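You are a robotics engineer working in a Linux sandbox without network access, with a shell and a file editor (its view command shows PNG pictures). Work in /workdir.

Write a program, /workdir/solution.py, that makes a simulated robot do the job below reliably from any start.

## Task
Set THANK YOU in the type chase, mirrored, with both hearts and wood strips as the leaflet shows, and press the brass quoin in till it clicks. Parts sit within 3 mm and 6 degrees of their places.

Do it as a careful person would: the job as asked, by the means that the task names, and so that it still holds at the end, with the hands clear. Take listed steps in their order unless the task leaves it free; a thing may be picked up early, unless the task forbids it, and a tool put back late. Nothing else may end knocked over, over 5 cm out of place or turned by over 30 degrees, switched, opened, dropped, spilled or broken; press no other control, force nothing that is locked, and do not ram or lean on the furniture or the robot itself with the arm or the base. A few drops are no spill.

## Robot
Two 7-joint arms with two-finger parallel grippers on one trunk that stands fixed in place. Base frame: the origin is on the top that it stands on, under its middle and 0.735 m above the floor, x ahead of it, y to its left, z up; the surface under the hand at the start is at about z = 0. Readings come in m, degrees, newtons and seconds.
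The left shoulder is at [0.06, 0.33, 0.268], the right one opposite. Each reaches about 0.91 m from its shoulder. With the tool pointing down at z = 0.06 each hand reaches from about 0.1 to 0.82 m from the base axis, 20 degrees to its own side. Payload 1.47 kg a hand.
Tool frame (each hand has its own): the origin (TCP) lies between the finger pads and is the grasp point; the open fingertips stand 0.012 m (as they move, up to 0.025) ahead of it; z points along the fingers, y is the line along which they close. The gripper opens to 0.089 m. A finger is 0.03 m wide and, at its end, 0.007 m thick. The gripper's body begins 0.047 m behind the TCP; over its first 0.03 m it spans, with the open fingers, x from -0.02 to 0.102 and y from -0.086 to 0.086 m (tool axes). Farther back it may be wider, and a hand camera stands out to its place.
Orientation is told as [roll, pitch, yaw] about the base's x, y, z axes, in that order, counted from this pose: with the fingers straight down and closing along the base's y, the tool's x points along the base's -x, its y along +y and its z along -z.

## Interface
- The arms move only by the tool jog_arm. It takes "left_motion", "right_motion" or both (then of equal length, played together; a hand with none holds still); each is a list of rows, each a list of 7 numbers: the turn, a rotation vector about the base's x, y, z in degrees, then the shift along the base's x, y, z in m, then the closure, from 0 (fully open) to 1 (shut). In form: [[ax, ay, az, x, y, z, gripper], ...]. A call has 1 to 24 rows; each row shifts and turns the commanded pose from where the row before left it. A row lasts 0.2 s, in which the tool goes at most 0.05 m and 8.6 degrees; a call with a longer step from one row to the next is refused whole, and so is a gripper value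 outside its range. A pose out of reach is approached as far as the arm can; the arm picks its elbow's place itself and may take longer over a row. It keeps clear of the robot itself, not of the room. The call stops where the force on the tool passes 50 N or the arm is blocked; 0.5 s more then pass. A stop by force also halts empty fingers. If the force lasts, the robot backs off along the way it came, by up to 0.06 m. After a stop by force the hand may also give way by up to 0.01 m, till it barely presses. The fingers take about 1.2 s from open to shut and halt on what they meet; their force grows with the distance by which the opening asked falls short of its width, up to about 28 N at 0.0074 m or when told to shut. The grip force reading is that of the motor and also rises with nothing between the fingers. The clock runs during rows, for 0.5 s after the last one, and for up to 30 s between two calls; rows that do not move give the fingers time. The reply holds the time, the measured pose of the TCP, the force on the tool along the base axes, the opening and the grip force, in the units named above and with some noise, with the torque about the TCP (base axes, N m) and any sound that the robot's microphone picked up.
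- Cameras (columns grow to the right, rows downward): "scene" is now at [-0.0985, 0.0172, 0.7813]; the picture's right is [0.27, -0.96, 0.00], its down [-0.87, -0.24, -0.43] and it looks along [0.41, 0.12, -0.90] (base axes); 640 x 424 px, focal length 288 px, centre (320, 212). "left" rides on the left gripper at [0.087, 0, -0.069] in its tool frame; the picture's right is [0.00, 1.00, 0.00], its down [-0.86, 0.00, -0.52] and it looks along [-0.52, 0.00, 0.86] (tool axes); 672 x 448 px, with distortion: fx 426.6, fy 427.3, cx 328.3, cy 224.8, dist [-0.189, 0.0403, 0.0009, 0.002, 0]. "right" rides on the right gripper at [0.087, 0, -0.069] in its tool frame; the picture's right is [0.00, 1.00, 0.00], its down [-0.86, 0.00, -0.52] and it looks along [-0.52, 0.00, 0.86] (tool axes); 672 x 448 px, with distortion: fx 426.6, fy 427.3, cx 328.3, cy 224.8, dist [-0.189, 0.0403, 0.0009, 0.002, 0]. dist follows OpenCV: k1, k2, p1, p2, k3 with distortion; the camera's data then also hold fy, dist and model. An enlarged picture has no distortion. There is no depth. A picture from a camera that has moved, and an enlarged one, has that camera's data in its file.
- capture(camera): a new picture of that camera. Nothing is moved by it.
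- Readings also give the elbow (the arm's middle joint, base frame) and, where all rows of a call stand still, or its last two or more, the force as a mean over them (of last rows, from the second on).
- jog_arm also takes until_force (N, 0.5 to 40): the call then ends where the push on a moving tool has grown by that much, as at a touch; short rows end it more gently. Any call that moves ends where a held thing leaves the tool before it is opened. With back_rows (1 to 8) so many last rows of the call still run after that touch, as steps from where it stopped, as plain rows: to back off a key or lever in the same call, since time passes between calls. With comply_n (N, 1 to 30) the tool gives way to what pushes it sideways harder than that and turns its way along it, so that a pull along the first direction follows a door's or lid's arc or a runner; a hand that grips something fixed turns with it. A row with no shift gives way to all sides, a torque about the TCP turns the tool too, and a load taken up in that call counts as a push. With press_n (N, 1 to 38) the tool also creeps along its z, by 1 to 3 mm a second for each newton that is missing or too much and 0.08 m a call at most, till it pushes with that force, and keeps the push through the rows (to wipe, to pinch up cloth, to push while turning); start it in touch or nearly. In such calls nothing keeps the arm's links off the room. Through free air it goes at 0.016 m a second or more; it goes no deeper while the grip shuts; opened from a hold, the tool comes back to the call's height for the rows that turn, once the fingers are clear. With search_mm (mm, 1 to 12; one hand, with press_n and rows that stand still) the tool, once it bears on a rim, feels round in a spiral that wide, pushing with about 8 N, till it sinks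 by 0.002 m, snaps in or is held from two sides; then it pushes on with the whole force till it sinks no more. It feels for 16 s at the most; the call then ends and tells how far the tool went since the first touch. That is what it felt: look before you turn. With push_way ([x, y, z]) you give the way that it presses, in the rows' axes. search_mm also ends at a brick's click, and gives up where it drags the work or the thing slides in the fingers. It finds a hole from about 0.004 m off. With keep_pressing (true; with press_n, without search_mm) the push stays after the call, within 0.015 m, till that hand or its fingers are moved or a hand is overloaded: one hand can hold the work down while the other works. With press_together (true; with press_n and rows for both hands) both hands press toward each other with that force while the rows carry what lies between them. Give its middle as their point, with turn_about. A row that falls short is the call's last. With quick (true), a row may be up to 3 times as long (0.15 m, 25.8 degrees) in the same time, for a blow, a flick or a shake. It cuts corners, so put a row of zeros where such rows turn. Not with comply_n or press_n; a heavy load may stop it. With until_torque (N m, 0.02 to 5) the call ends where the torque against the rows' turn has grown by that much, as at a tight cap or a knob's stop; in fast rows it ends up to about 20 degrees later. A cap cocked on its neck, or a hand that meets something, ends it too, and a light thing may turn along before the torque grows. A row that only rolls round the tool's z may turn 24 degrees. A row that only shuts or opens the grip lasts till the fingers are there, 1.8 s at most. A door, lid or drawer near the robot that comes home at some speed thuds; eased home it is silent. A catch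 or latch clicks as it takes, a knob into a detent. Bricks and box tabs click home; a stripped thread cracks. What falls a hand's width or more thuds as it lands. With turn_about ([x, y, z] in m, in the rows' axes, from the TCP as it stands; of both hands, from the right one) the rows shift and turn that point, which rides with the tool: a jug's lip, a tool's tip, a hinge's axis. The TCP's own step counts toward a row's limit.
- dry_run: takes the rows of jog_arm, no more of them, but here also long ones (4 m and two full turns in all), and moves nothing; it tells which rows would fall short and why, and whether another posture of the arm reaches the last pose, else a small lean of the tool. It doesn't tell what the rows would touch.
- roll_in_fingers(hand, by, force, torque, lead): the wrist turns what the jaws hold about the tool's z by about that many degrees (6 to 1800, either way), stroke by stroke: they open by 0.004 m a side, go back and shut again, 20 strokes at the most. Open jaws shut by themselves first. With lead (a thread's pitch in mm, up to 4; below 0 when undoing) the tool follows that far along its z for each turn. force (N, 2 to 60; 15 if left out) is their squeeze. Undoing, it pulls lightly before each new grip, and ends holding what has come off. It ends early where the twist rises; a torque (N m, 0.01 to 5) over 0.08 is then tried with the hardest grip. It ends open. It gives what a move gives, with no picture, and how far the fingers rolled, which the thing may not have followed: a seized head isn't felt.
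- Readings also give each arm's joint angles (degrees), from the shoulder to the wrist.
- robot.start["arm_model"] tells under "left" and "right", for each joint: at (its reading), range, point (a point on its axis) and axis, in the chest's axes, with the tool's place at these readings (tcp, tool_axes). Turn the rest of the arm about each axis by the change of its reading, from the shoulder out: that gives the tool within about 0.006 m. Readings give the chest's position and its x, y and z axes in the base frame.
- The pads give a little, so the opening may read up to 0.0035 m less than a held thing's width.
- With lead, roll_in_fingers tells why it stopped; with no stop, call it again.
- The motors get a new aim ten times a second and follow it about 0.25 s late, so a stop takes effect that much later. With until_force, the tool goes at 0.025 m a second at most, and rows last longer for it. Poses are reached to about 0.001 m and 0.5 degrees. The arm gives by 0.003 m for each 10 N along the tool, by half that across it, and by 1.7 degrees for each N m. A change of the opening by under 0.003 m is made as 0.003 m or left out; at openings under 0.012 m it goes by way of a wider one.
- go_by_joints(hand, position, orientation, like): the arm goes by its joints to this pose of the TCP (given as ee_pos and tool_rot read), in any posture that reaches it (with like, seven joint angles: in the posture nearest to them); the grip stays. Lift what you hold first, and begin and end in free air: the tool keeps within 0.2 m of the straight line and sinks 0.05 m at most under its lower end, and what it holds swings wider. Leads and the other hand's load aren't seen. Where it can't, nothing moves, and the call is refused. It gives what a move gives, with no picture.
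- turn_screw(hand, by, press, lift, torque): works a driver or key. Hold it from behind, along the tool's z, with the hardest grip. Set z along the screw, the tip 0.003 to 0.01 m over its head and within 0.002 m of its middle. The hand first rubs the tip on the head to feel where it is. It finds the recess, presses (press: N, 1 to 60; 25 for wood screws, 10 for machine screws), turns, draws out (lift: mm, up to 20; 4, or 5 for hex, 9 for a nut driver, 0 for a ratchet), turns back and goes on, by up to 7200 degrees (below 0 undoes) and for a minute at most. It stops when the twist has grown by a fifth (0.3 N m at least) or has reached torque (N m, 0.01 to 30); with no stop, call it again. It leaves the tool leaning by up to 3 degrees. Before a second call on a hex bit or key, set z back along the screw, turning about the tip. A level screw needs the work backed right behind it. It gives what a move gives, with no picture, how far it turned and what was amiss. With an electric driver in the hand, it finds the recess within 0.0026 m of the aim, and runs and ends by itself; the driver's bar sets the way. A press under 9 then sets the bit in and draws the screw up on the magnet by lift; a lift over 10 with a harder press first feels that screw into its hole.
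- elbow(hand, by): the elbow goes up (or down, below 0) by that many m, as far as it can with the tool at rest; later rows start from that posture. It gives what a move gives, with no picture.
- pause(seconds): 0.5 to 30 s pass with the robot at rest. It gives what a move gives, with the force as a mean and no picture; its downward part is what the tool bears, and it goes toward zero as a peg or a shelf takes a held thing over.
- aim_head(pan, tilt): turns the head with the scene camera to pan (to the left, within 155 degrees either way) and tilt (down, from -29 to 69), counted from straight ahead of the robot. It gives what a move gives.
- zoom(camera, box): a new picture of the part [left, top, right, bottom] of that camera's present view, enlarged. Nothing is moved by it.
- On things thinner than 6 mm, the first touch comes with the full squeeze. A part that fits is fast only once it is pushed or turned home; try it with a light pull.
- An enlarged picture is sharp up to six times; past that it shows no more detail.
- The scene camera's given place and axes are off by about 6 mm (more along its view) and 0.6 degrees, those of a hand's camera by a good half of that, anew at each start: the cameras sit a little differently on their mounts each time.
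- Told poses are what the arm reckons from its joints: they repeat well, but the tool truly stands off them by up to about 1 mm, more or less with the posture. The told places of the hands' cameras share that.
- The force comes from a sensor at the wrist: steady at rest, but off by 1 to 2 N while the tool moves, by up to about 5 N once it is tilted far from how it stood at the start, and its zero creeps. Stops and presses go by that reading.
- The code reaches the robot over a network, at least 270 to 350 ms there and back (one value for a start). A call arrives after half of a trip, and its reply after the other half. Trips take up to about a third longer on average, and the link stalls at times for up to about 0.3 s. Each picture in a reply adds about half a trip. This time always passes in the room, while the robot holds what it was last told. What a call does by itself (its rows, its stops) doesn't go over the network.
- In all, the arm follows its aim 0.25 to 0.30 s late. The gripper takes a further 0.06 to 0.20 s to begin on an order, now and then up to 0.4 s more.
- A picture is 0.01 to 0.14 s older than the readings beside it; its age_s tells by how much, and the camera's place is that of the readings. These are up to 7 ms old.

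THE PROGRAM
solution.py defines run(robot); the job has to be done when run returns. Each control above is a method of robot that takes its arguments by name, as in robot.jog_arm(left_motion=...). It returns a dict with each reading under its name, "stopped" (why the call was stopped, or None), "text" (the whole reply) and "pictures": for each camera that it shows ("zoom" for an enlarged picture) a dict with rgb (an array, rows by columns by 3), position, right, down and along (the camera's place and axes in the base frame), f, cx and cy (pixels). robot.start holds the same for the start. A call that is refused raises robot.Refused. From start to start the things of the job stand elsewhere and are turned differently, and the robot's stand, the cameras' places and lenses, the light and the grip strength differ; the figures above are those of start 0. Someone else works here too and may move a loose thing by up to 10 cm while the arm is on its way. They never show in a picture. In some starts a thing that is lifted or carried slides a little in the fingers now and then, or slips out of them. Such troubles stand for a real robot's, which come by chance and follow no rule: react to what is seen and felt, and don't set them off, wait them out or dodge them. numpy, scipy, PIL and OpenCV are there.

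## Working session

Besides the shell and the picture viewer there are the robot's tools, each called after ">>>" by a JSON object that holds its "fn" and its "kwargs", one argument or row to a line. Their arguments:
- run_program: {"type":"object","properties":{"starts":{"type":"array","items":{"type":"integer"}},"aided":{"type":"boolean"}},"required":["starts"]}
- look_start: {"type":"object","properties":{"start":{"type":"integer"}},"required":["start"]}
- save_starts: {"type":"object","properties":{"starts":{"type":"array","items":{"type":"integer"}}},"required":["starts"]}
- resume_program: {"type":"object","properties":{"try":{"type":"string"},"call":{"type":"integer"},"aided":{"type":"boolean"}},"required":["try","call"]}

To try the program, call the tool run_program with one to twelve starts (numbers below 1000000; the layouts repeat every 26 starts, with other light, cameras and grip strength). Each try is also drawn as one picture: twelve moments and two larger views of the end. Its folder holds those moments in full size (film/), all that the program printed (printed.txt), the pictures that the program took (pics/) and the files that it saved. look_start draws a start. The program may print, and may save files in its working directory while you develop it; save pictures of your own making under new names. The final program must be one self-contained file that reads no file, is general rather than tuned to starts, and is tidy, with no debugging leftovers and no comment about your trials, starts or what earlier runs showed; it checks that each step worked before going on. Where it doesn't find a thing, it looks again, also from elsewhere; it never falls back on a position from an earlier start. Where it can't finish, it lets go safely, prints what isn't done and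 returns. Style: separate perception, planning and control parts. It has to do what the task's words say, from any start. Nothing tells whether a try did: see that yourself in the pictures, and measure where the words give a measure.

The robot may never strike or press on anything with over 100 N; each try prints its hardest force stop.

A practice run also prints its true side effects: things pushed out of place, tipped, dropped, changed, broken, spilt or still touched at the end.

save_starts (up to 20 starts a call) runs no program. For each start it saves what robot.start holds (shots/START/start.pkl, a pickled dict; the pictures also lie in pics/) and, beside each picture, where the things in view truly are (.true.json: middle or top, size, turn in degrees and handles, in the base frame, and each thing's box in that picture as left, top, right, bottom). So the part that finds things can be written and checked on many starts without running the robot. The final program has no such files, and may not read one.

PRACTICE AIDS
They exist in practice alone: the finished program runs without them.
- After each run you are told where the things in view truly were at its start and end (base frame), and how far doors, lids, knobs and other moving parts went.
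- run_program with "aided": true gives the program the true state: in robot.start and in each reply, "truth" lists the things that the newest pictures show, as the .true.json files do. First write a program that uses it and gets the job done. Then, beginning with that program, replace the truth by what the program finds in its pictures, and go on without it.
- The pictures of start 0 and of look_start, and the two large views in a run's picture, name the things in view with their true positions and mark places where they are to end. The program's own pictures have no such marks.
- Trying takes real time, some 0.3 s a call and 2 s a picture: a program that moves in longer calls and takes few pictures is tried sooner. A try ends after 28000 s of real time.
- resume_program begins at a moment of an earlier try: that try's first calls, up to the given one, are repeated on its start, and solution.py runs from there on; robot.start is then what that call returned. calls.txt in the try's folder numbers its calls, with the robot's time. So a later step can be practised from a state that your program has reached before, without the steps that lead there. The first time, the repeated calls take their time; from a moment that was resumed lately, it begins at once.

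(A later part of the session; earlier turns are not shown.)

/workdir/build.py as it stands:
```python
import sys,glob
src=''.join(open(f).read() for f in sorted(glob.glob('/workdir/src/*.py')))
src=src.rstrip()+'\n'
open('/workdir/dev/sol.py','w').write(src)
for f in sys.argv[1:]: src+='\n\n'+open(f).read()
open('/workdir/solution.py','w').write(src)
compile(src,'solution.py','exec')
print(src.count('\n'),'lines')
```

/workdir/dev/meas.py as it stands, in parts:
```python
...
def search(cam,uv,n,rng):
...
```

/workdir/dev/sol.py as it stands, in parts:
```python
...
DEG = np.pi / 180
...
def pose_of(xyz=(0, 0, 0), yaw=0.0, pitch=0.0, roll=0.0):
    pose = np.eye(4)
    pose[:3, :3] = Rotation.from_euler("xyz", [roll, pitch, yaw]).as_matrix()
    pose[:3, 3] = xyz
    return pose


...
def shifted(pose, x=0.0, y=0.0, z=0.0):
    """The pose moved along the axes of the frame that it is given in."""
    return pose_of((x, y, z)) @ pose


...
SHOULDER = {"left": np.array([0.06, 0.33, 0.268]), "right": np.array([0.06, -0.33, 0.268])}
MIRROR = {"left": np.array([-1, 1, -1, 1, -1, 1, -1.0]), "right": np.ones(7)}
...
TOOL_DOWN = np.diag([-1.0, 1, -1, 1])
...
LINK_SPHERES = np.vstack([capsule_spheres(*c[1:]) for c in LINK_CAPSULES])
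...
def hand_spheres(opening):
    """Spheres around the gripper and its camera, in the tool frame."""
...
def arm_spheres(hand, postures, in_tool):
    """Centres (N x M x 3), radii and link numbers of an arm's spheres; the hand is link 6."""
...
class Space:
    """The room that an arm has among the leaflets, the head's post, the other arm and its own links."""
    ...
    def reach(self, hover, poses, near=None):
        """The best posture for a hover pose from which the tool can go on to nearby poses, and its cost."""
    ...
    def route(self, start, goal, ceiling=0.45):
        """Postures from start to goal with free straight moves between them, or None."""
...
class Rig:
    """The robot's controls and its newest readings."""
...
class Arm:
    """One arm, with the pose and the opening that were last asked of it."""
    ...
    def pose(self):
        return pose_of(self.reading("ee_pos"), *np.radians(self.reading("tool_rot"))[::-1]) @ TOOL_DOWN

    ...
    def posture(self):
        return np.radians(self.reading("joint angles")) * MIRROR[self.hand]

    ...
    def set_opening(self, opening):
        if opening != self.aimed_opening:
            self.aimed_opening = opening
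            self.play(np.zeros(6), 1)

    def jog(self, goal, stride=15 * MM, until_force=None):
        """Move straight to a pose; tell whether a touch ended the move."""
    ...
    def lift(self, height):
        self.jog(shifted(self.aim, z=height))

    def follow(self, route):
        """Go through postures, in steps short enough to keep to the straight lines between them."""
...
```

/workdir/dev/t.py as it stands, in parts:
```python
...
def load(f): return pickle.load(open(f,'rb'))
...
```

>>> {"fn": "resume_program", "kwargs": {
  "try": "015_start2",
  "call": 57,
  "aided": true
}}

```text
start 2: the program ran to its end; ended at 128 s after 2 calls; force stops 0; side effects: none; picture: runs/016_start2/film.png
truly, at the start (base frame, m): type chase middle [0.28, 0.133, 0.009], turned -88.0 degrees; letter t type block middle [0.112, 0.2, 0.012], turned -178.0 degrees; letter h type block middle [0.354, -0.066, 0.012], turned -14.0 degrees; letter a type block middle [0.092, 0.117, 0.012], turned 136.0 degrees; letter n type block middle [0.252, -0.039, 0.012], turned -79.0 degrees; letter k type block middle [0.307, 0.35, 0.012], turned 154.0 degrees; wood furniture strip middle [0.197, 0.315, 0.006], turned -53.0 degrees; heart type block middle [0.37, -0.168, 0.012], turned -73.0 degrees; letter y type block middle [0.424, 0.269, 0.012], turned -111.0 degrees; letter o type block middle [0.17, -0.133, 0.012], turned 92.0 degrees; letter u type block middle [0.36, -0.004, 0.012], turned -2.0 degrees; heart type block middle [0.184, -0.05, 0.012], turned -38.0 degrees; wood furniture strip middle [0.262, -0.243, 0.006], turned -128.0 degrees; brass spring quoin middle [0.373, 0.336, 0.009], turned 102.0 degrees; type leaflet middle [0.534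, -0.02, 0.133], turned -90.0 degrees; chipboard spacer middle [0.395, 0.475, 0.011], turned -90.0 degrees
truly, at the end (base frame, m): type chase middle [0.28, 0.133, 0.009], turned -88.0 degrees; letter t type block middle [0.112, 0.2, 0.012], turned -178.0 degrees; letter a type block middle [0.092, 0.117, 0.012], turned 136.0 degrees; letter n type block middle [0.252, -0.039, 0.012], turned -79.0 degrees; wood furniture strip middle [0.197, 0.315, 0.006], turned -53.0 degrees; letter y type block middle [0.424, 0.269, 0.012], turned -111.0 degrees; letter o type block middle [0.17, -0.133, 0.012], turned 92.0 degrees; heart type block middle [0.184, -0.05, 0.012], turned -38.0 degrees; wood furniture strip middle [0.262, -0.243, 0.006], turned -128.0 degrees; brass spring quoin middle [0.373, 0.336, 0.009], turned 102.0 degrees; chipboard spacer middle [0.395, 0.475, 0.011], turned -90.0 degrees; spacer rest middle [0.395, 0.498, 0.005], turned -90.0 degrees; chipboard spacer middle [0.395, 0.521, 0.011], turned -90.0 degrees
clock: 123.6
left_ee_pos: [-0.2876, 0.424, 0.35]
left_tool_rot: [-0.1, -0.2, -15.1]
left_contact_force: [0.3, 0.1, 0.0]
left_torque: [0.0, 0.04, 0.01]
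left_grip_width: 0.0887
left_gripper_force: 0.0
left_joint angles: [-159.0, -22.7, -4.5, 119.1, -1.9, 83.7, 1.9]
left_elbow: [0.1188, 0.303, 0.559]
right_ee_pos: [0.1191, 0.2027, 0.067]
right_tool_rot: [0.0, 0.2, -178.7]
right_contact_force: [0.1, 0
every row is in reach
ght_ee_pos: [0.1192, 0.2031, 0.0447]
right_tool_rot: [0.0, 0.2, -178.7]
right_contact_force: [-0.2, 0.1, 0.1]
right_torque: [-0.02, -0.03, 0.0]
right_grip_width: 0.0499
right_gripper_force: 0.0
right_joint angles: [82.4, 27.3, 1.4, 112.7, -1.3, 40.0, 83.3]
right_elbow: [0.0829, -0.1499, 0.504]
right joints allow a turn about the tool's z of: [110.0, 0.0]
chest position: [0.0001, 0.0001, 0.268]
chest axes: [[1.0, 0.0, 0.0], [0.0, 1.0, 0.0], [0.0, 0.0, 1.0]]
head pan, tilt: [0.0, 62.0]
```

```bash
cd /workdir && cat > dev/r1.py <<'EOF'
def run(robot):
    rig=Rig(robot); a=Arm(rig,'right'); a.aimed_opening=0.05; B=SHOULDER['left']
    out=open('log.txt','w')
    def P(*k): print(*k,file=out,flush=True)
    def go(T,**k):
        try: return a.jog(T,**k)
        except Setback as e: return str(e)[-60:]
    def gap():
        c,r,l=arm_spheres('right',a.posture[None],hand_spheres(a.aimed_opening)); c2,r2,l2=arm_spheres('left',np.radians([rig.readings['left_joint angles']])*MIRROR['left'],hand_spheres(.0889))
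        G=cdist(c[0],c2[0])-r[:,None]-r2; i,j=np.unravel_index(G.argmin(),G.shape); return f'gap {G.min()*1e3:.0f} link {l[i]}#{i-len(LINK_SPHERES)} vs {l2[j]}'
    go(pose_of((0.10,0.12,0.10),np.pi)@TOOL_DOWN)
    u=np.array([0.5,-0.866,0]); az=np.arctan2(u[1],u[0])
    for name,yaw in (('side',az-np.pi/2),('camera',az),('back',az+np.pi)):
        T0=pose_of((*(B+0.23*u)[:2],0.12),yaw)@TOOL_DOWN
        q,c=Space('right',[],0.05).reach(T0,[]); a.lift(0.12-a.pose[2,3]); a.follow([q])
        for z in (0.12,0.09,0.07,0.055,0.045,0.037,0.03):
            if z<0.05: a.set_opening(0.05)
            T=shifted(T0,z=z-0.12) if z>=0.05 else shifted(T0,*(-0.07*u[:2]),z-0.12) if name!='camera' else shifted(T0,*(-0.02*u[:2]),z-0.12)
            if z<0.05: break
            go(T); goal=shifted(T,*(-0.17*u))
            d=robot.dry_run(right_motion=[[0,0,0,*map(float,-0.01*u),0.44]]*17)['text']
            r=go(goal,stride=0.008,until_force=3)
            P(name,z,'r',round(np.linalg.norm((a.pose[:3,3]-B)[:2])*1e3),'z',round(a.pose[2,3]*1e3),r,gap(),'|',d[:230].replace('\n',' ') if z==0.07 else d[:60].replace('\n',' '))
            go(T)
EOF
python3 build.py dev/r1.py
```

```text
1638 lines
```

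>>> {"fn": "resume_program", "kwargs": {
  "try": "015_start2",
  "call": 57,
  "aided": true
}}

```text
start 2: the program ran to its end; ended at 238 s after 55 calls; force stops 0; side effects: none; picture: runs/017_start2/film.png
truly, at the start (base frame, m): type chase middle [0.28, 0.133, 0.009], turned -88.0 degrees; letter t type block middle [0.112, 0.2, 0.012], turned -178.0 degrees; letter h type block middle [0.354, -0.066, 0.012], turned -14.0 degrees; letter a type block middle [0.092, 0.117, 0.012], turned 136.0 degrees; letter n type block middle [0.252, -0.039, 0.012], turned -79.0 degrees; letter k type block middle [0.307, 0.35, 0.012], turned 154.0 degrees; wood furniture strip middle [0.197, 0.315, 0.006], turned -53.0 degrees; heart type block middle [0.37, -0.168, 0.012], turned -73.0 degrees; letter y type block middle [0.424, 0.269, 0.012], turned -111.0 degrees; letter o type block middle [0.17, -0.133, 0.012], turned 92.0 degrees; letter u type block middle [0.36, -0.004, 0.012], turned -2.0 degrees; heart type block middle [0.184, -0.05, 0.012], turned -38.0 degrees; wood furniture strip middle [0.262, -0.243, 0.006], turned -128.0 degrees; brass spring quoin middle [0.373, 0.336, 0.009], turned 102.0 degrees; type leaflet middle [0.534, -0.02, 0.133], turned -90.0 degrees; chipboard spacer middle [0.395, 0.475, 0.011], turned -90.0 degrees
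truly, at the end (base frame, m): type chase middle [0.28, 0.133, 0.009], turned -88.0 degrees; letter t type block middle [0.112, 0.2, 0.012], turned -178.0 degrees; letter h type block middle [0.354, -0.066, 0.012], turned -14.0 degrees; letter a type block middle [0.092, 0.117, 0.012], turned 136.0 degrees; letter n type block middle [0.252, -0.039, 0.012], turned -79.0 degrees; letter k type block middle [0.307, 0.35, 0.012], turned 154.0 degrees; wood furniture strip middle [0.197, 0.315, 0.006], turned -53.0 degrees; letter y type block middle [0.424, 0.269, 0.012], turned -111.0 degrees; letter o type block middle [0.17, -0.133, 0.012], turned 92.0 degrees; letter u type block middle [0.36, -0.004, 0.012], turned -2.0 degrees; heart type block middle [0.184, -0.05, 0.012], turned -38.0 degrees; wood furniture strip middle [0.262, -0.243, 0.006], turned -128.0 degrees; brass spring quoin middle [0.373, 0.336, 0.009], turned 102.0 degrees; type leaflet middle [0.534, -0.02, 0.133], turned -90.0 degrees; chipboard spacer middle [0.395, 0.475, 0.011], turned -90.0 degrees; spacer rest middle [0.395, 0.498, 0.005], turned -90.0 degrees
```

```bash
cd /workdir && cat runs/017*/log.txt
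```

```text
side 0.12 r 137 z 120 the right hand did not get there: None gap 17 link 6#21 vs -1 | right hand would fall short: row 10, 11, 12, 13, 14, 15, 16,
side 0.09 r 138 z 90 the right hand did not get there: None gap 18 link 6#21 vs -1 | right hand would fall short: row 10, 11, 12, 13, 14, 15, 16,
side 0.07 r 139 z 71 the right hand did not get there: None gap 18 link 6#21 vs -1 | right hand would fall short: row 10, 11, 12, 13, 14, 15, 16, 17 (row 10: the arm would meet the robot's body; short by 0.009 m and 0.0 degrees; no clear posture reaches the last pose from here)
side 0.055 r 137 z 55 the right hand did not get there: None gap 17 link 6#21 vs -1 | right hand would fall short: row 10, 11, 12, 13, 14, 15, 16,
camera 0.12 r 175 z 120 the right hand did not get there: None gap 13 link 6#0 vs -1 | right hand would fall short: row 6, 7, 8, 9, 10, 11, 12, 13,
camera 0.09 r 172 z 90 the right hand did not get there: None gap 8 link 6#0 vs -1 | right hand would fall short: row 6, 7, 8, 9, 10, 11, 12, 13,
camera 0.07 r 174 z 70 the right hand did not get there: None gap 10 link 6#0 vs -1 | right hand would fall short: row 7, 8, 9, 10, 11, 12, 13, 14, 15, 16, 17 (row 7: the arm would meet the robot's body; short by 0.01 m and 0.0 degrees; no clear posture reaches the last pose from here)
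camera 0.055 r 173 z 54 the right hand did not get there: None gap 11 link 6#0 vs -1 | right hand would fall short: row 6, 7, 8, 9, 10, 11, 12, 13,
back 0.12 r 134 z 120 the right hand did not get there: None gap 15 link 6#3 vs 0 | right hand would fall short: row 10, 11, 12, 13, 14, 15, 16,
back 0.09 r 132 z 90 the right hand did not get there: None gap 17 link 6#2 vs -1 | right hand would fall short: row 11, 12, 13, 14, 15, 16, 17 
back 0.07 r 127 z 70 the right hand did not get there: None gap 13 link 6#3 vs -1 | right hand would fall short: row 11, 12, 13, 14, 15, 16, 17 (row 11: the arm would meet the other arm; short by 0.008 m and 0.0 degrees; no clear posture reaches the last pose from here)
back 0.055 r 120 z 54 the right hand did not get there: None gap 6 link 6#2 vs -1 | right hand would fall short: row 12, 13, 14, 15, 16, 17 (row
```

```bash
cd /workdir && cat > dev/r1.py <<'EOF'
import re
def run(robot):
    rig=Rig(robot); a=Arm(rig,'right'); a.aimed_opening=0.05
    out=open('log.txt','w')
    def P(*k): print(*k,file=out,flush=True)
    a.jog(pose_of((0.2,0.1,0.12),np.pi)@TOOL_DOWN)
    def row(A,Bp): return [*map(float,np.degrees(Rotation.from_matrix(Bp[:3,:3]@A[:3,:3].T).as_rotvec())),*map(float,Bp[:3,3]-A[:3,3]),0.44]
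    for nm,B,azs,rs in (('left',SHOULDER['left'],(-100,-65,-30,0),(0.14,0.15,0.16,0.175,0.19,0.22)),('post',np.zeros(3),(-50,0,50),(0.11,0.125,0.14,0.16,0.19))):
      for az in np.radians(azs):
        u=np.array([np.cos(az),np.sin(az),0]); res=[]
        yaw=az-np.pi/2 if nm=='left' else az+np.pi/2
        q,c=Space('right',[],0.05).reach(pose_of((*(B+0.25*u)[:2],0.13),yaw)@TOOL_DOWN,[]); a.follow(Space('right',[],0.05).route(a.posture,q))
        for r in rs:
            T=pose_of((*(B+r*u)[:2],0.13),yaw)@TOOL_DOWN
            t=robot.dry_run(right_motion=[row(a.aim,T),row(T,shifted(T,z=-0.14))])['text']
            m=re.search(r'\(row (\d): (.*?); short by ([\d.]+)',t)
            res.append(f'{r}:'+(f"{m[1]}/{(float(m[3])-0.01)*1e3:.0f}/{m[2][-8:]}" if m else 'ok'))
        P(nm,round(az/DEG),*res)
EOF
python3 build.py dev/r1.py
```

```text
1632 lines
```

>>> {"fn": "resume_program", "kwargs": {
  "try": "015_start2",
  "call": 57,
  "aided": true
}}

```text
start 2: the program crashed; ended at 127 s after 1 calls; force stops 0; side effects: none; picture: runs/018_start2/film.png
truly, at the start (base frame, m): type chase middle [0.28, 0.133, 0.009], turned -88.0 degrees; letter t type block middle [0.112, 0.2, 0.012], turned -178.0 degrees; letter h type block middle [0.354, -0.066, 0.012], turned -14.0 degrees; letter a type block middle [0.092, 0.117, 0.012], turned 136.0 degrees; letter n type block middle [0.252, -0.039, 0.012], turned -79.0 degrees; letter k type block middle [0.307, 0.35, 0.012], turned 154.0 degrees; wood furniture strip middle [0.197, 0.315, 0.006], turned -53.0 degrees; heart type block middle [0.37, -0.168, 0.012], turned -73.0 degrees; letter y type block middle [0.424, 0.269, 0.012], turned -111.0 degrees; letter o type block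 middle [0.17, -0.133, 0.012], turned 92.0 degrees; letter u type block middle [0.36, -0.004, 0.012], turned -2.0 degrees; heart type block middle [0.184, -0.05, 0.012], turned -38.0 degrees; wood furniture strip middle [0.262, -0.243, 0.006], turned -128.0 degrees; brass spring quoin middle [0.373, 0.336, 0.009], turned 102.0 degrees; type leaflet middle [0.534, -0.02, 0.133], turned -90.0 degrees; chipboard spacer middle [0.395, 0.475, 0.011], turned -90.0 degrees
truly, at the end (base frame, m): type chase middle [0.28, 0.133, 0.009], turned -88.0 degrees; letter t type block middle [0.112, 0.2, 0.012], turned -178.0 degrees; letter h type block middle [0.354, -0.066, 0.012], turned -14.0 degrees; letter a type block middle [0.092, 0.117, 0.012], turned 136.0 degrees; letter n type block middle [0.252, -0.039, 0.012], turned -79.0 degrees; letter k type block middle [0.307, 0.35, 0.012], turned 154.0 degrees; wood furniture strip middle [0.197, 0.315, 0.006], turned -53.0 degrees; heart type block middle [0.37, -0.168, 0.012], turned -73.0 degrees; letter y type block middle [0.424, 0.269, 0.012], turned -111.0 degrees; letter o type block middle [0.17, -0.133, 0.012], turned 92.0 degrees; letter u type block middle [0.36, -0.004, 0.012], turned -2.0 degrees; heart type block middle [0.184, -0.05, 0.012], turned -38.0 degrees; wood furniture strip middle [0.262, -0.243, 0.006], turned -128.0 degrees; brass spring quoin middle [0.373, 0.336, 0.009], turned 102.0 degrees; type leaflet middle [0.534, -0.02, 0.133], turned -90.0 degrees; chipboard spacer middle [0.395, 0.475, 0.011], turned -90.0 degrees
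Traceback (most recent call last):
  File "solution.py", line 1626, in run
    q,c=Space('right',[],0.05).reach(pose_of((*(B+0.25*u)[:2],0.13),yaw)@TOOL_DOWN,[]); a.follow(Space('right',[],0.05).route(a.posture,q))
                                                                                                 ~~~~~~~~~~~~~~~~~~~~~~~~~~~~^^^^^^^^^^^^^
  File "solution.py", line 1020, in route
    end_gaps, end_heights = self.measure(np.array([start, goal]))
                                         ~~~~~~~~^^^^^^^^^^^^^^^
ValueError: setting an array element with a sequence. The requested array has an inhomogeneous shape after 1 dimensions. The detected shape was (2,) + inhomogeneous part.
```

```bash
cd /workdir && cat runs/018*/log.txt; cd dev; python3 -c "
from t import *
d=pickle.load(open('../shots/2/start.pkl','rb')); print([k for k in d]); print({k:(v if k!='joints' else 0) for k,v in d['arm_model'].items() if k not in('left','right')})"
```

```text
['stopped', 'text', 'clock', 'left_ee_pos', 'left_tool_rot', 'left_contact_force', 'left_torque', 'left_grip_width', 'left_gripper_force', 'left_joint angles', 'left_elbow', 'right_ee_pos', 'right_tool_rot', 'right_contact_force', 'right_torque', 'right_grip_width', 'right_gripper_force', 'right_joint angles', 'right_elbow', 'chest position', 'chest axes', 'head pan, tilt', 'pictures', 'arm_model']
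{}
```

```bash
cd /workdir && ls && wc -l src/*.py
```

```text
build.py
dev
mont.py
pics
pm.py
runs
shots
solution.py
src
start0
tab.py
   90 src/00_head.py
  186 src/10_models.py
  200 src/20_see.py
  238 src/21_find.py
   78 src/22_world.py
  154 src/30_kin.py
  128 src/31_paths.py
  200 src/32_grips.py
  102 src/40_arm.py
  236 src/41_job.py
 1612 total
```

```bash
cd /workdir && cat src/00_head.py src/10_models.py
```

```text
"""Set THANK YOU in the type chase and lock it with the quoin.

The program has four parts:
  models      shapes of the parts and the leaflet's layout
  perception  finds things in pictures by fitting those shapes
  planning    kinematics, clearances, paths and grasps
  control     arm motions and the steps of the job

Lengths are in metres, angles in radians and poses are 4 x 4 matrices.
"""
import functools
import itertools
from dataclasses import dataclass

import cv2
import numpy as np
from scipy.optimize import least_squares
from scipy.sparse.csgraph import dijkstra
from scipy.spatial import ConvexHull
from scipy.spatial.distance import cdist
from scipy.spatial.transform import Rotation

MM = 0.001
DEG = np.pi / 180
HANDS = ("left", "right")
OTHER = {"left": "right", "right": "left"}


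class Setback(Exception):
    """A step did not work; it may be tried again."""


class Failure(Exception):
    """The job cannot go on."""


def pose_of(xyz=(0, 0, 0), yaw=0.0, pitch=0.0, roll=0.0):
    pose = np.eye(4)
    pose[:3, :3] = Rotation.from_euler("xyz", [roll, pitch, yaw]).as_matrix()
    pose[:3, 3] = xyz
    return pose


def nudge(vector):
    """The pose for a shift (first three numbers) and a rotation vector."""
    pose = np.eye(4)
    pose[:3, :3] = Rotation.from_rotvec(vector[3:]).as_matrix()
    pose[:3, 3] = vector[:3]
    return pose


def as_vector(pose):
    return np.r_[pose[:3, 3], Rotation.from_matrix(pose[:3, :3]).as_rotvec()]


def inverse(pose):
    return np.linalg.inv(pose)


def shifted(pose, x=0.0, y=0.0, z=0.0):
    """The pose moved along the axes of the frame that it is given in."""
    return pose_of((x, y, z)) @ pose


def apply(pose, points):
    return np.asarray(points) @ pose[:3, :3].T + pose[:3, 3]


def yaw_of(pose):
    return np.arctan2(pose[1, 0], pose[0, 0])


def tilt_of(pose):
    return np.arccos(np.clip(pose[2, 2], -1, 1))


def level(pose, height=0.0):
    """The nearest pose that lies flat at that height."""
    return pose_of((*pose[:2, 3], height), yaw_of(pose))


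def apart(a, b):
    """Horizontal distance between two poses."""
    return np.linalg.norm(a[:2, 3] - b[:2, 3])


def unit(vectors):
    return vectors / (np.linalg.norm(vectors, axis=-1, keepdims=True) + 1e-12)


# =============================================================================
# Models
# =============================================================================

# A tint weighs red, green and blue so that the sum is about 1 higher on a material than beside it.
ANY_TINT = (0, 0, 0)
WOOD_TINT = (3.3, 0, -3.3)
INK_TINT = (0, -3.3, 2)
GREEN_TINT = (-8, 7.6, 0)
BLACK_TINT = (-0.7, -0.7, -0.7)


def block_of(x, y, z):
    """Corners of a box from its ranges along the three axes."""
    return np.array(list(itertools.product(x, y, z)), float)


def both(half):
    return -half, half


def faces_of(corners):
    """Planes (normal, offset) of the convex solid with these corners."""
    planes = ConvexHull(corners).equations
    return planes[np.unique(planes.round(6), axis=0, return_index=True)[1]]


def solid_edges(corners):
    """Edges of a convex solid as (start, end, one face's normal, the other's)."""
    hull = ConvexHull(corners)
    normals = hull.equations[:, :3]
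    return [(*corners[np.delete(hull.simplices[face], k)], normals[face], normals[other])
            for face, others in enumerate(hull.neighbors) for k, other in enumerate(others)
            if face < other and normals[face] @ normals[other] < 0.9999]


def relief_edges(outline, bottom, top):
    """Edges of a raised letter whose outline runs clockwise."""
    edges = []
    for a, b in zip(outline, np.roll(outline, -1, axis=0)):
        side = unit(np.array([a[1] - b[1], b[0] - a[0], 0]))
        edges += [(np.r_[a, z], np.r_[b, z], side, np.array([0, 0, up])) for z, up in ((bottom, -1), (top, 1))]
    return edges


class Shape:
    """A rigid thing, made of convex solids, with its origin in the middle of its foot.

    Its edges are kept as rows of sample points. One shows as an outline where
    one of its two faces is turned to the camera and the other away from it.
    """

    def __init__(self, name, solids, tint, spacing, glyph=(), reversible=True):
        self.name, self.glyph, self.reversible = name, glyph, reversible
        self.solids = [faces_of(corners) for corners in solids]
        self.corners = np.vstack(solids)
        self.size = np.ptp(self.corners, axis=0)
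        edges = [(*edge, tint) for corners in solids for edge in solid_edges(corners)]
        for outline in glyph:
            edges += [(*edge, INK_TINT) for edge in relief_edges(outline, self.size[2], self.size[2] + RELIEF)]
        samples = []
        for start, end, *rest in edges:
            count = max(1, int(np.linalg.norm(end - start) / spacing))
            samples += [(point, unit(end - start), *rest) for point in np.linspace(start, end, count + 2)[1:-1]]
        self.samples = np.array(samples, float)


@dataclass(eq=False)
class Thing:
    shape: Shape
    pose: np.ndarray
    support: float = 1.0    # share of its outline that a picture bore out

    def distances(self, points):
        """At least how far points are from the thing."""
        local = apply(inverse(self.pose), points)
        return np.min([(local @ faces[:, :3].T + faces[:, 3]).max(-1) for faces in self.shape.solids], axis=0)

    def likenesses(self):
        """The poses in which the thing looks as it does now."""
        return [self.pose, self.pose @ pose_of(yaw=np.pi)] if self.shape.reversible else [self.pose]


def mirrored(right_half):
    return list(right_half) + [(-x, y) for x, y in right_half[::-1] if x > 1e-6]


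def fourfold(quarter):
    return mirrored(list(quarter) + [(x, -y) for x, y in quarter[::-1]])


def arc(half_width, rise, base):
    return [(half_width * np.sin(a), base + rise * np.cos(a)) for a in np.linspace(0, np.pi / 2, 7)]


def type_block(name, width, outlines, reversible=False):
    body = block_of(both(width / 2), both(BLOCK_LENGTH / 2 / MM), (0, 20)) * MM
    return Shape(name, [body], WOOD_TINT, 1.5 * MM, [np.array(o) * MM for o in outlines], reversible)


def chase_solids():
    wall = [(0, 0), (0, 18), (12.5, 18), (14, 15), (14, 8)]
    solids = []
    for side in (1, -1):
        solids.append([(side * (87 - inset), end * (83.5 - inset), z) for inset, z in wall for end in (1, -1)])
        solids.append([(end * (87 - inset), side * (83.5 - inset), z) for inset, z in wall for end in (1, -1)])
        solids.append([(side * x, y, z) for y in (-69.5, -55.5)
                       for x, z in ((24.6, 8), (24.6, 9), (26.6, 13), (32.9, 13), (32.9, 8))])
    return [np.array(solid) * MM for solid in solids]


def stand_solids():
    """A leaflet's leaning board, its foot plate and the two gussets between them."""
    board = [(-96.5, 1), (55, 265), (57, 264), (-94.5, 0)]
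    plate = [(-94, 0), (-94, 2), (96.5, 2), (96.5, 0)]
    gusset = [(-93, 2), (26, 210), (84, 2)]
    prisms = [(board, both(210)), (plate, both(210)), (gusset, (-121, -119)), (gusset, (119, 121))]
    return [np.array([(x, y, z) for x in ends for y, z in side]) * MM for side, ends in prisms]


def fingertip(opening):
    """How far the fingertips stand ahead of the TCP; they move on an arc."""
    return np.sqrt(0.0549 ** 2 - (opening / 2 - 0.009) ** 2) - 0.030


def fingers_shape(opening):
    """Both fingers in the tool frame: each a pad, a plate and a rib behind it."""
    layers = [(14.6, 0, 2, 1, 38, 2.6), (16, 2, 6.9, 0, 40, 3.4), (7.7, 6.9, 14, 10.4, 55, 1)]
    solids = []
    for (half, inner, outer, short, length, radius), side in itertools.product(layers, (1, -1)):
        corner = [(half - radius + x, y - short) for x, y in arc(radius, radius, -radius)[::2]]
        outline = mirrored(corner + [(half, -length)])
        solid = np.array([(x, y, z) for x, z in outline for y in (inner, outer)]) * MM
        solids.append((solid + [0, opening / 2, fingertip(opening)]) * [1, side, 1])
    return Shape("fingers", solids, BLACK_TINT, 1.0 * MM)


RELIEF = 2.5 * MM
BLOCK_LENGTH = 42 * MM
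CHASE_FLOOR = 8 * MM
CHASE_RIM = 18 * MM
CHASE_INSIDE = np.array([146, 139]) * MM

BLOCKS = {shape.name: shape for shape in (
    type_block("T", 26, [mirrored([(11.1, 19.1), (11.1, 12.8), (3.15, 12.8), (3.15, -19.1)])]),
    type_block("H", 29, [fourfold([(6.3, 3.1), (6.3, 19.1), (12.5, 19.1)])], reversible=True),
    type_block("A", 32, [mirrored([(4.3, 19.1), (14.2, -19.1), (7.7, -19.1), (5.8, -11.7)]),
                         [(0, 10.4), (-4.2, -5.3), (4.2, -5.3)]]),
    type_block("N", 30, [[(-13.1, 19.1), (-6.8, 19.1), (-6.8, -6.3), (6.4, 19.1), (13.1, 19.1), (13.1, -19.1),
                          (6.8, -19.1), (6.8, 6.3), (-6.4, -19.1), (-13.1, -19.1)]], reversible=True),
    type_block("K", 28, [[(5.7, 19.1), (12.1, 19.1), (12.1, -19.1), (5.7, -19.1), (5.7, -7.7), (-5.6, -19.1),
                          (-12.6, -19.1), (-1.3, 2.7), (-12.3, 19.1), (-4.6, 19.1), (5.7, 3.6)]]),
    type_block("Y", 31, [mirrored([(0, 5.8), (6.9, 19.1), (14, 19.1), (3.1, -1.8), (3.1, -19.1)])]),
    type_block("O", 33, [fourfold(arc(14.6, 13.8, 5.3)), fourfold(arc(8.2, 7.7, 5.1))[::-1]], reversible=True),
    type_block("U", 29, [mirrored(arc(6.3, -6, -6.9) + [(6.3, 19.1), (12.6, 19.1)] + arc(12.6, -12.1, -7.1)[::-1])]),
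    type_block("heart", 26, [mirrored([(0, 7.5), (2, 11), (5.1, 12.3), (8.2, 11.5), (10.4, 8.8), (11.1, 5.2),
                                       (10.1, 1.4), (7.4, -2.4), (2.6, -7.4), (0, -11.4)])]),
)}
STRIP = Shape("strip", [block_of(both(72), both(7), (0, 12)) * MM], WOOD_TINT, 1.5 * MM)
QUOIN = Shape("quoin", [np.vstack([block_of(both(24), both(13), (5, 16)),
                                   block_of(both(24), both(10.5), [0])]) * MM], ANY_TINT, 1.0 * MM)
PARTS = [*BLOCKS.values(), STRIP, QUOIN]
CHASE = Shape("chase", chase_solids(), GREEN_TINT, 2.5 * MM, reversible=False)
STAND = Shape("leaflet", stand_solids(), ANY_TINT, 8 * MM, reversible=False)


def leaflet_layout():
    """The parts in the order of the leaflet, posed in the chase, whose lugs lie toward -y.

    Type is set mirrored, so each line begins at the right wall.
    """
    slots, back = [], CHASE_INSIDE[1] / 2
    for line in (("T", "H", "A", "N", "K"), ("heart", "Y", "O", "U", "heart")):
        right = CHASE_INSIDE[0] / 2
        for name in line:
            width = BLOCKS[name].size[0]
            slots.append(Thing(BLOCKS[name], pose_of((right - width / 2, back - BLOCK_LENGTH / 2, CHASE_FLOOR))))
            right -= width
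        back -= BLOCK_LENGTH + STRIP.size[1]
        slots.append(Thing(STRIP, pose_of((0, back + STRIP.size[1] / 2, CHASE_FLOOR))))
    return slots + [Thing(QUOIN, pose_of((0, (back - CHASE_INSIDE[1] / 2) / 2, CHASE_FLOOR)))]


SLOTS = leaflet_layout()
```

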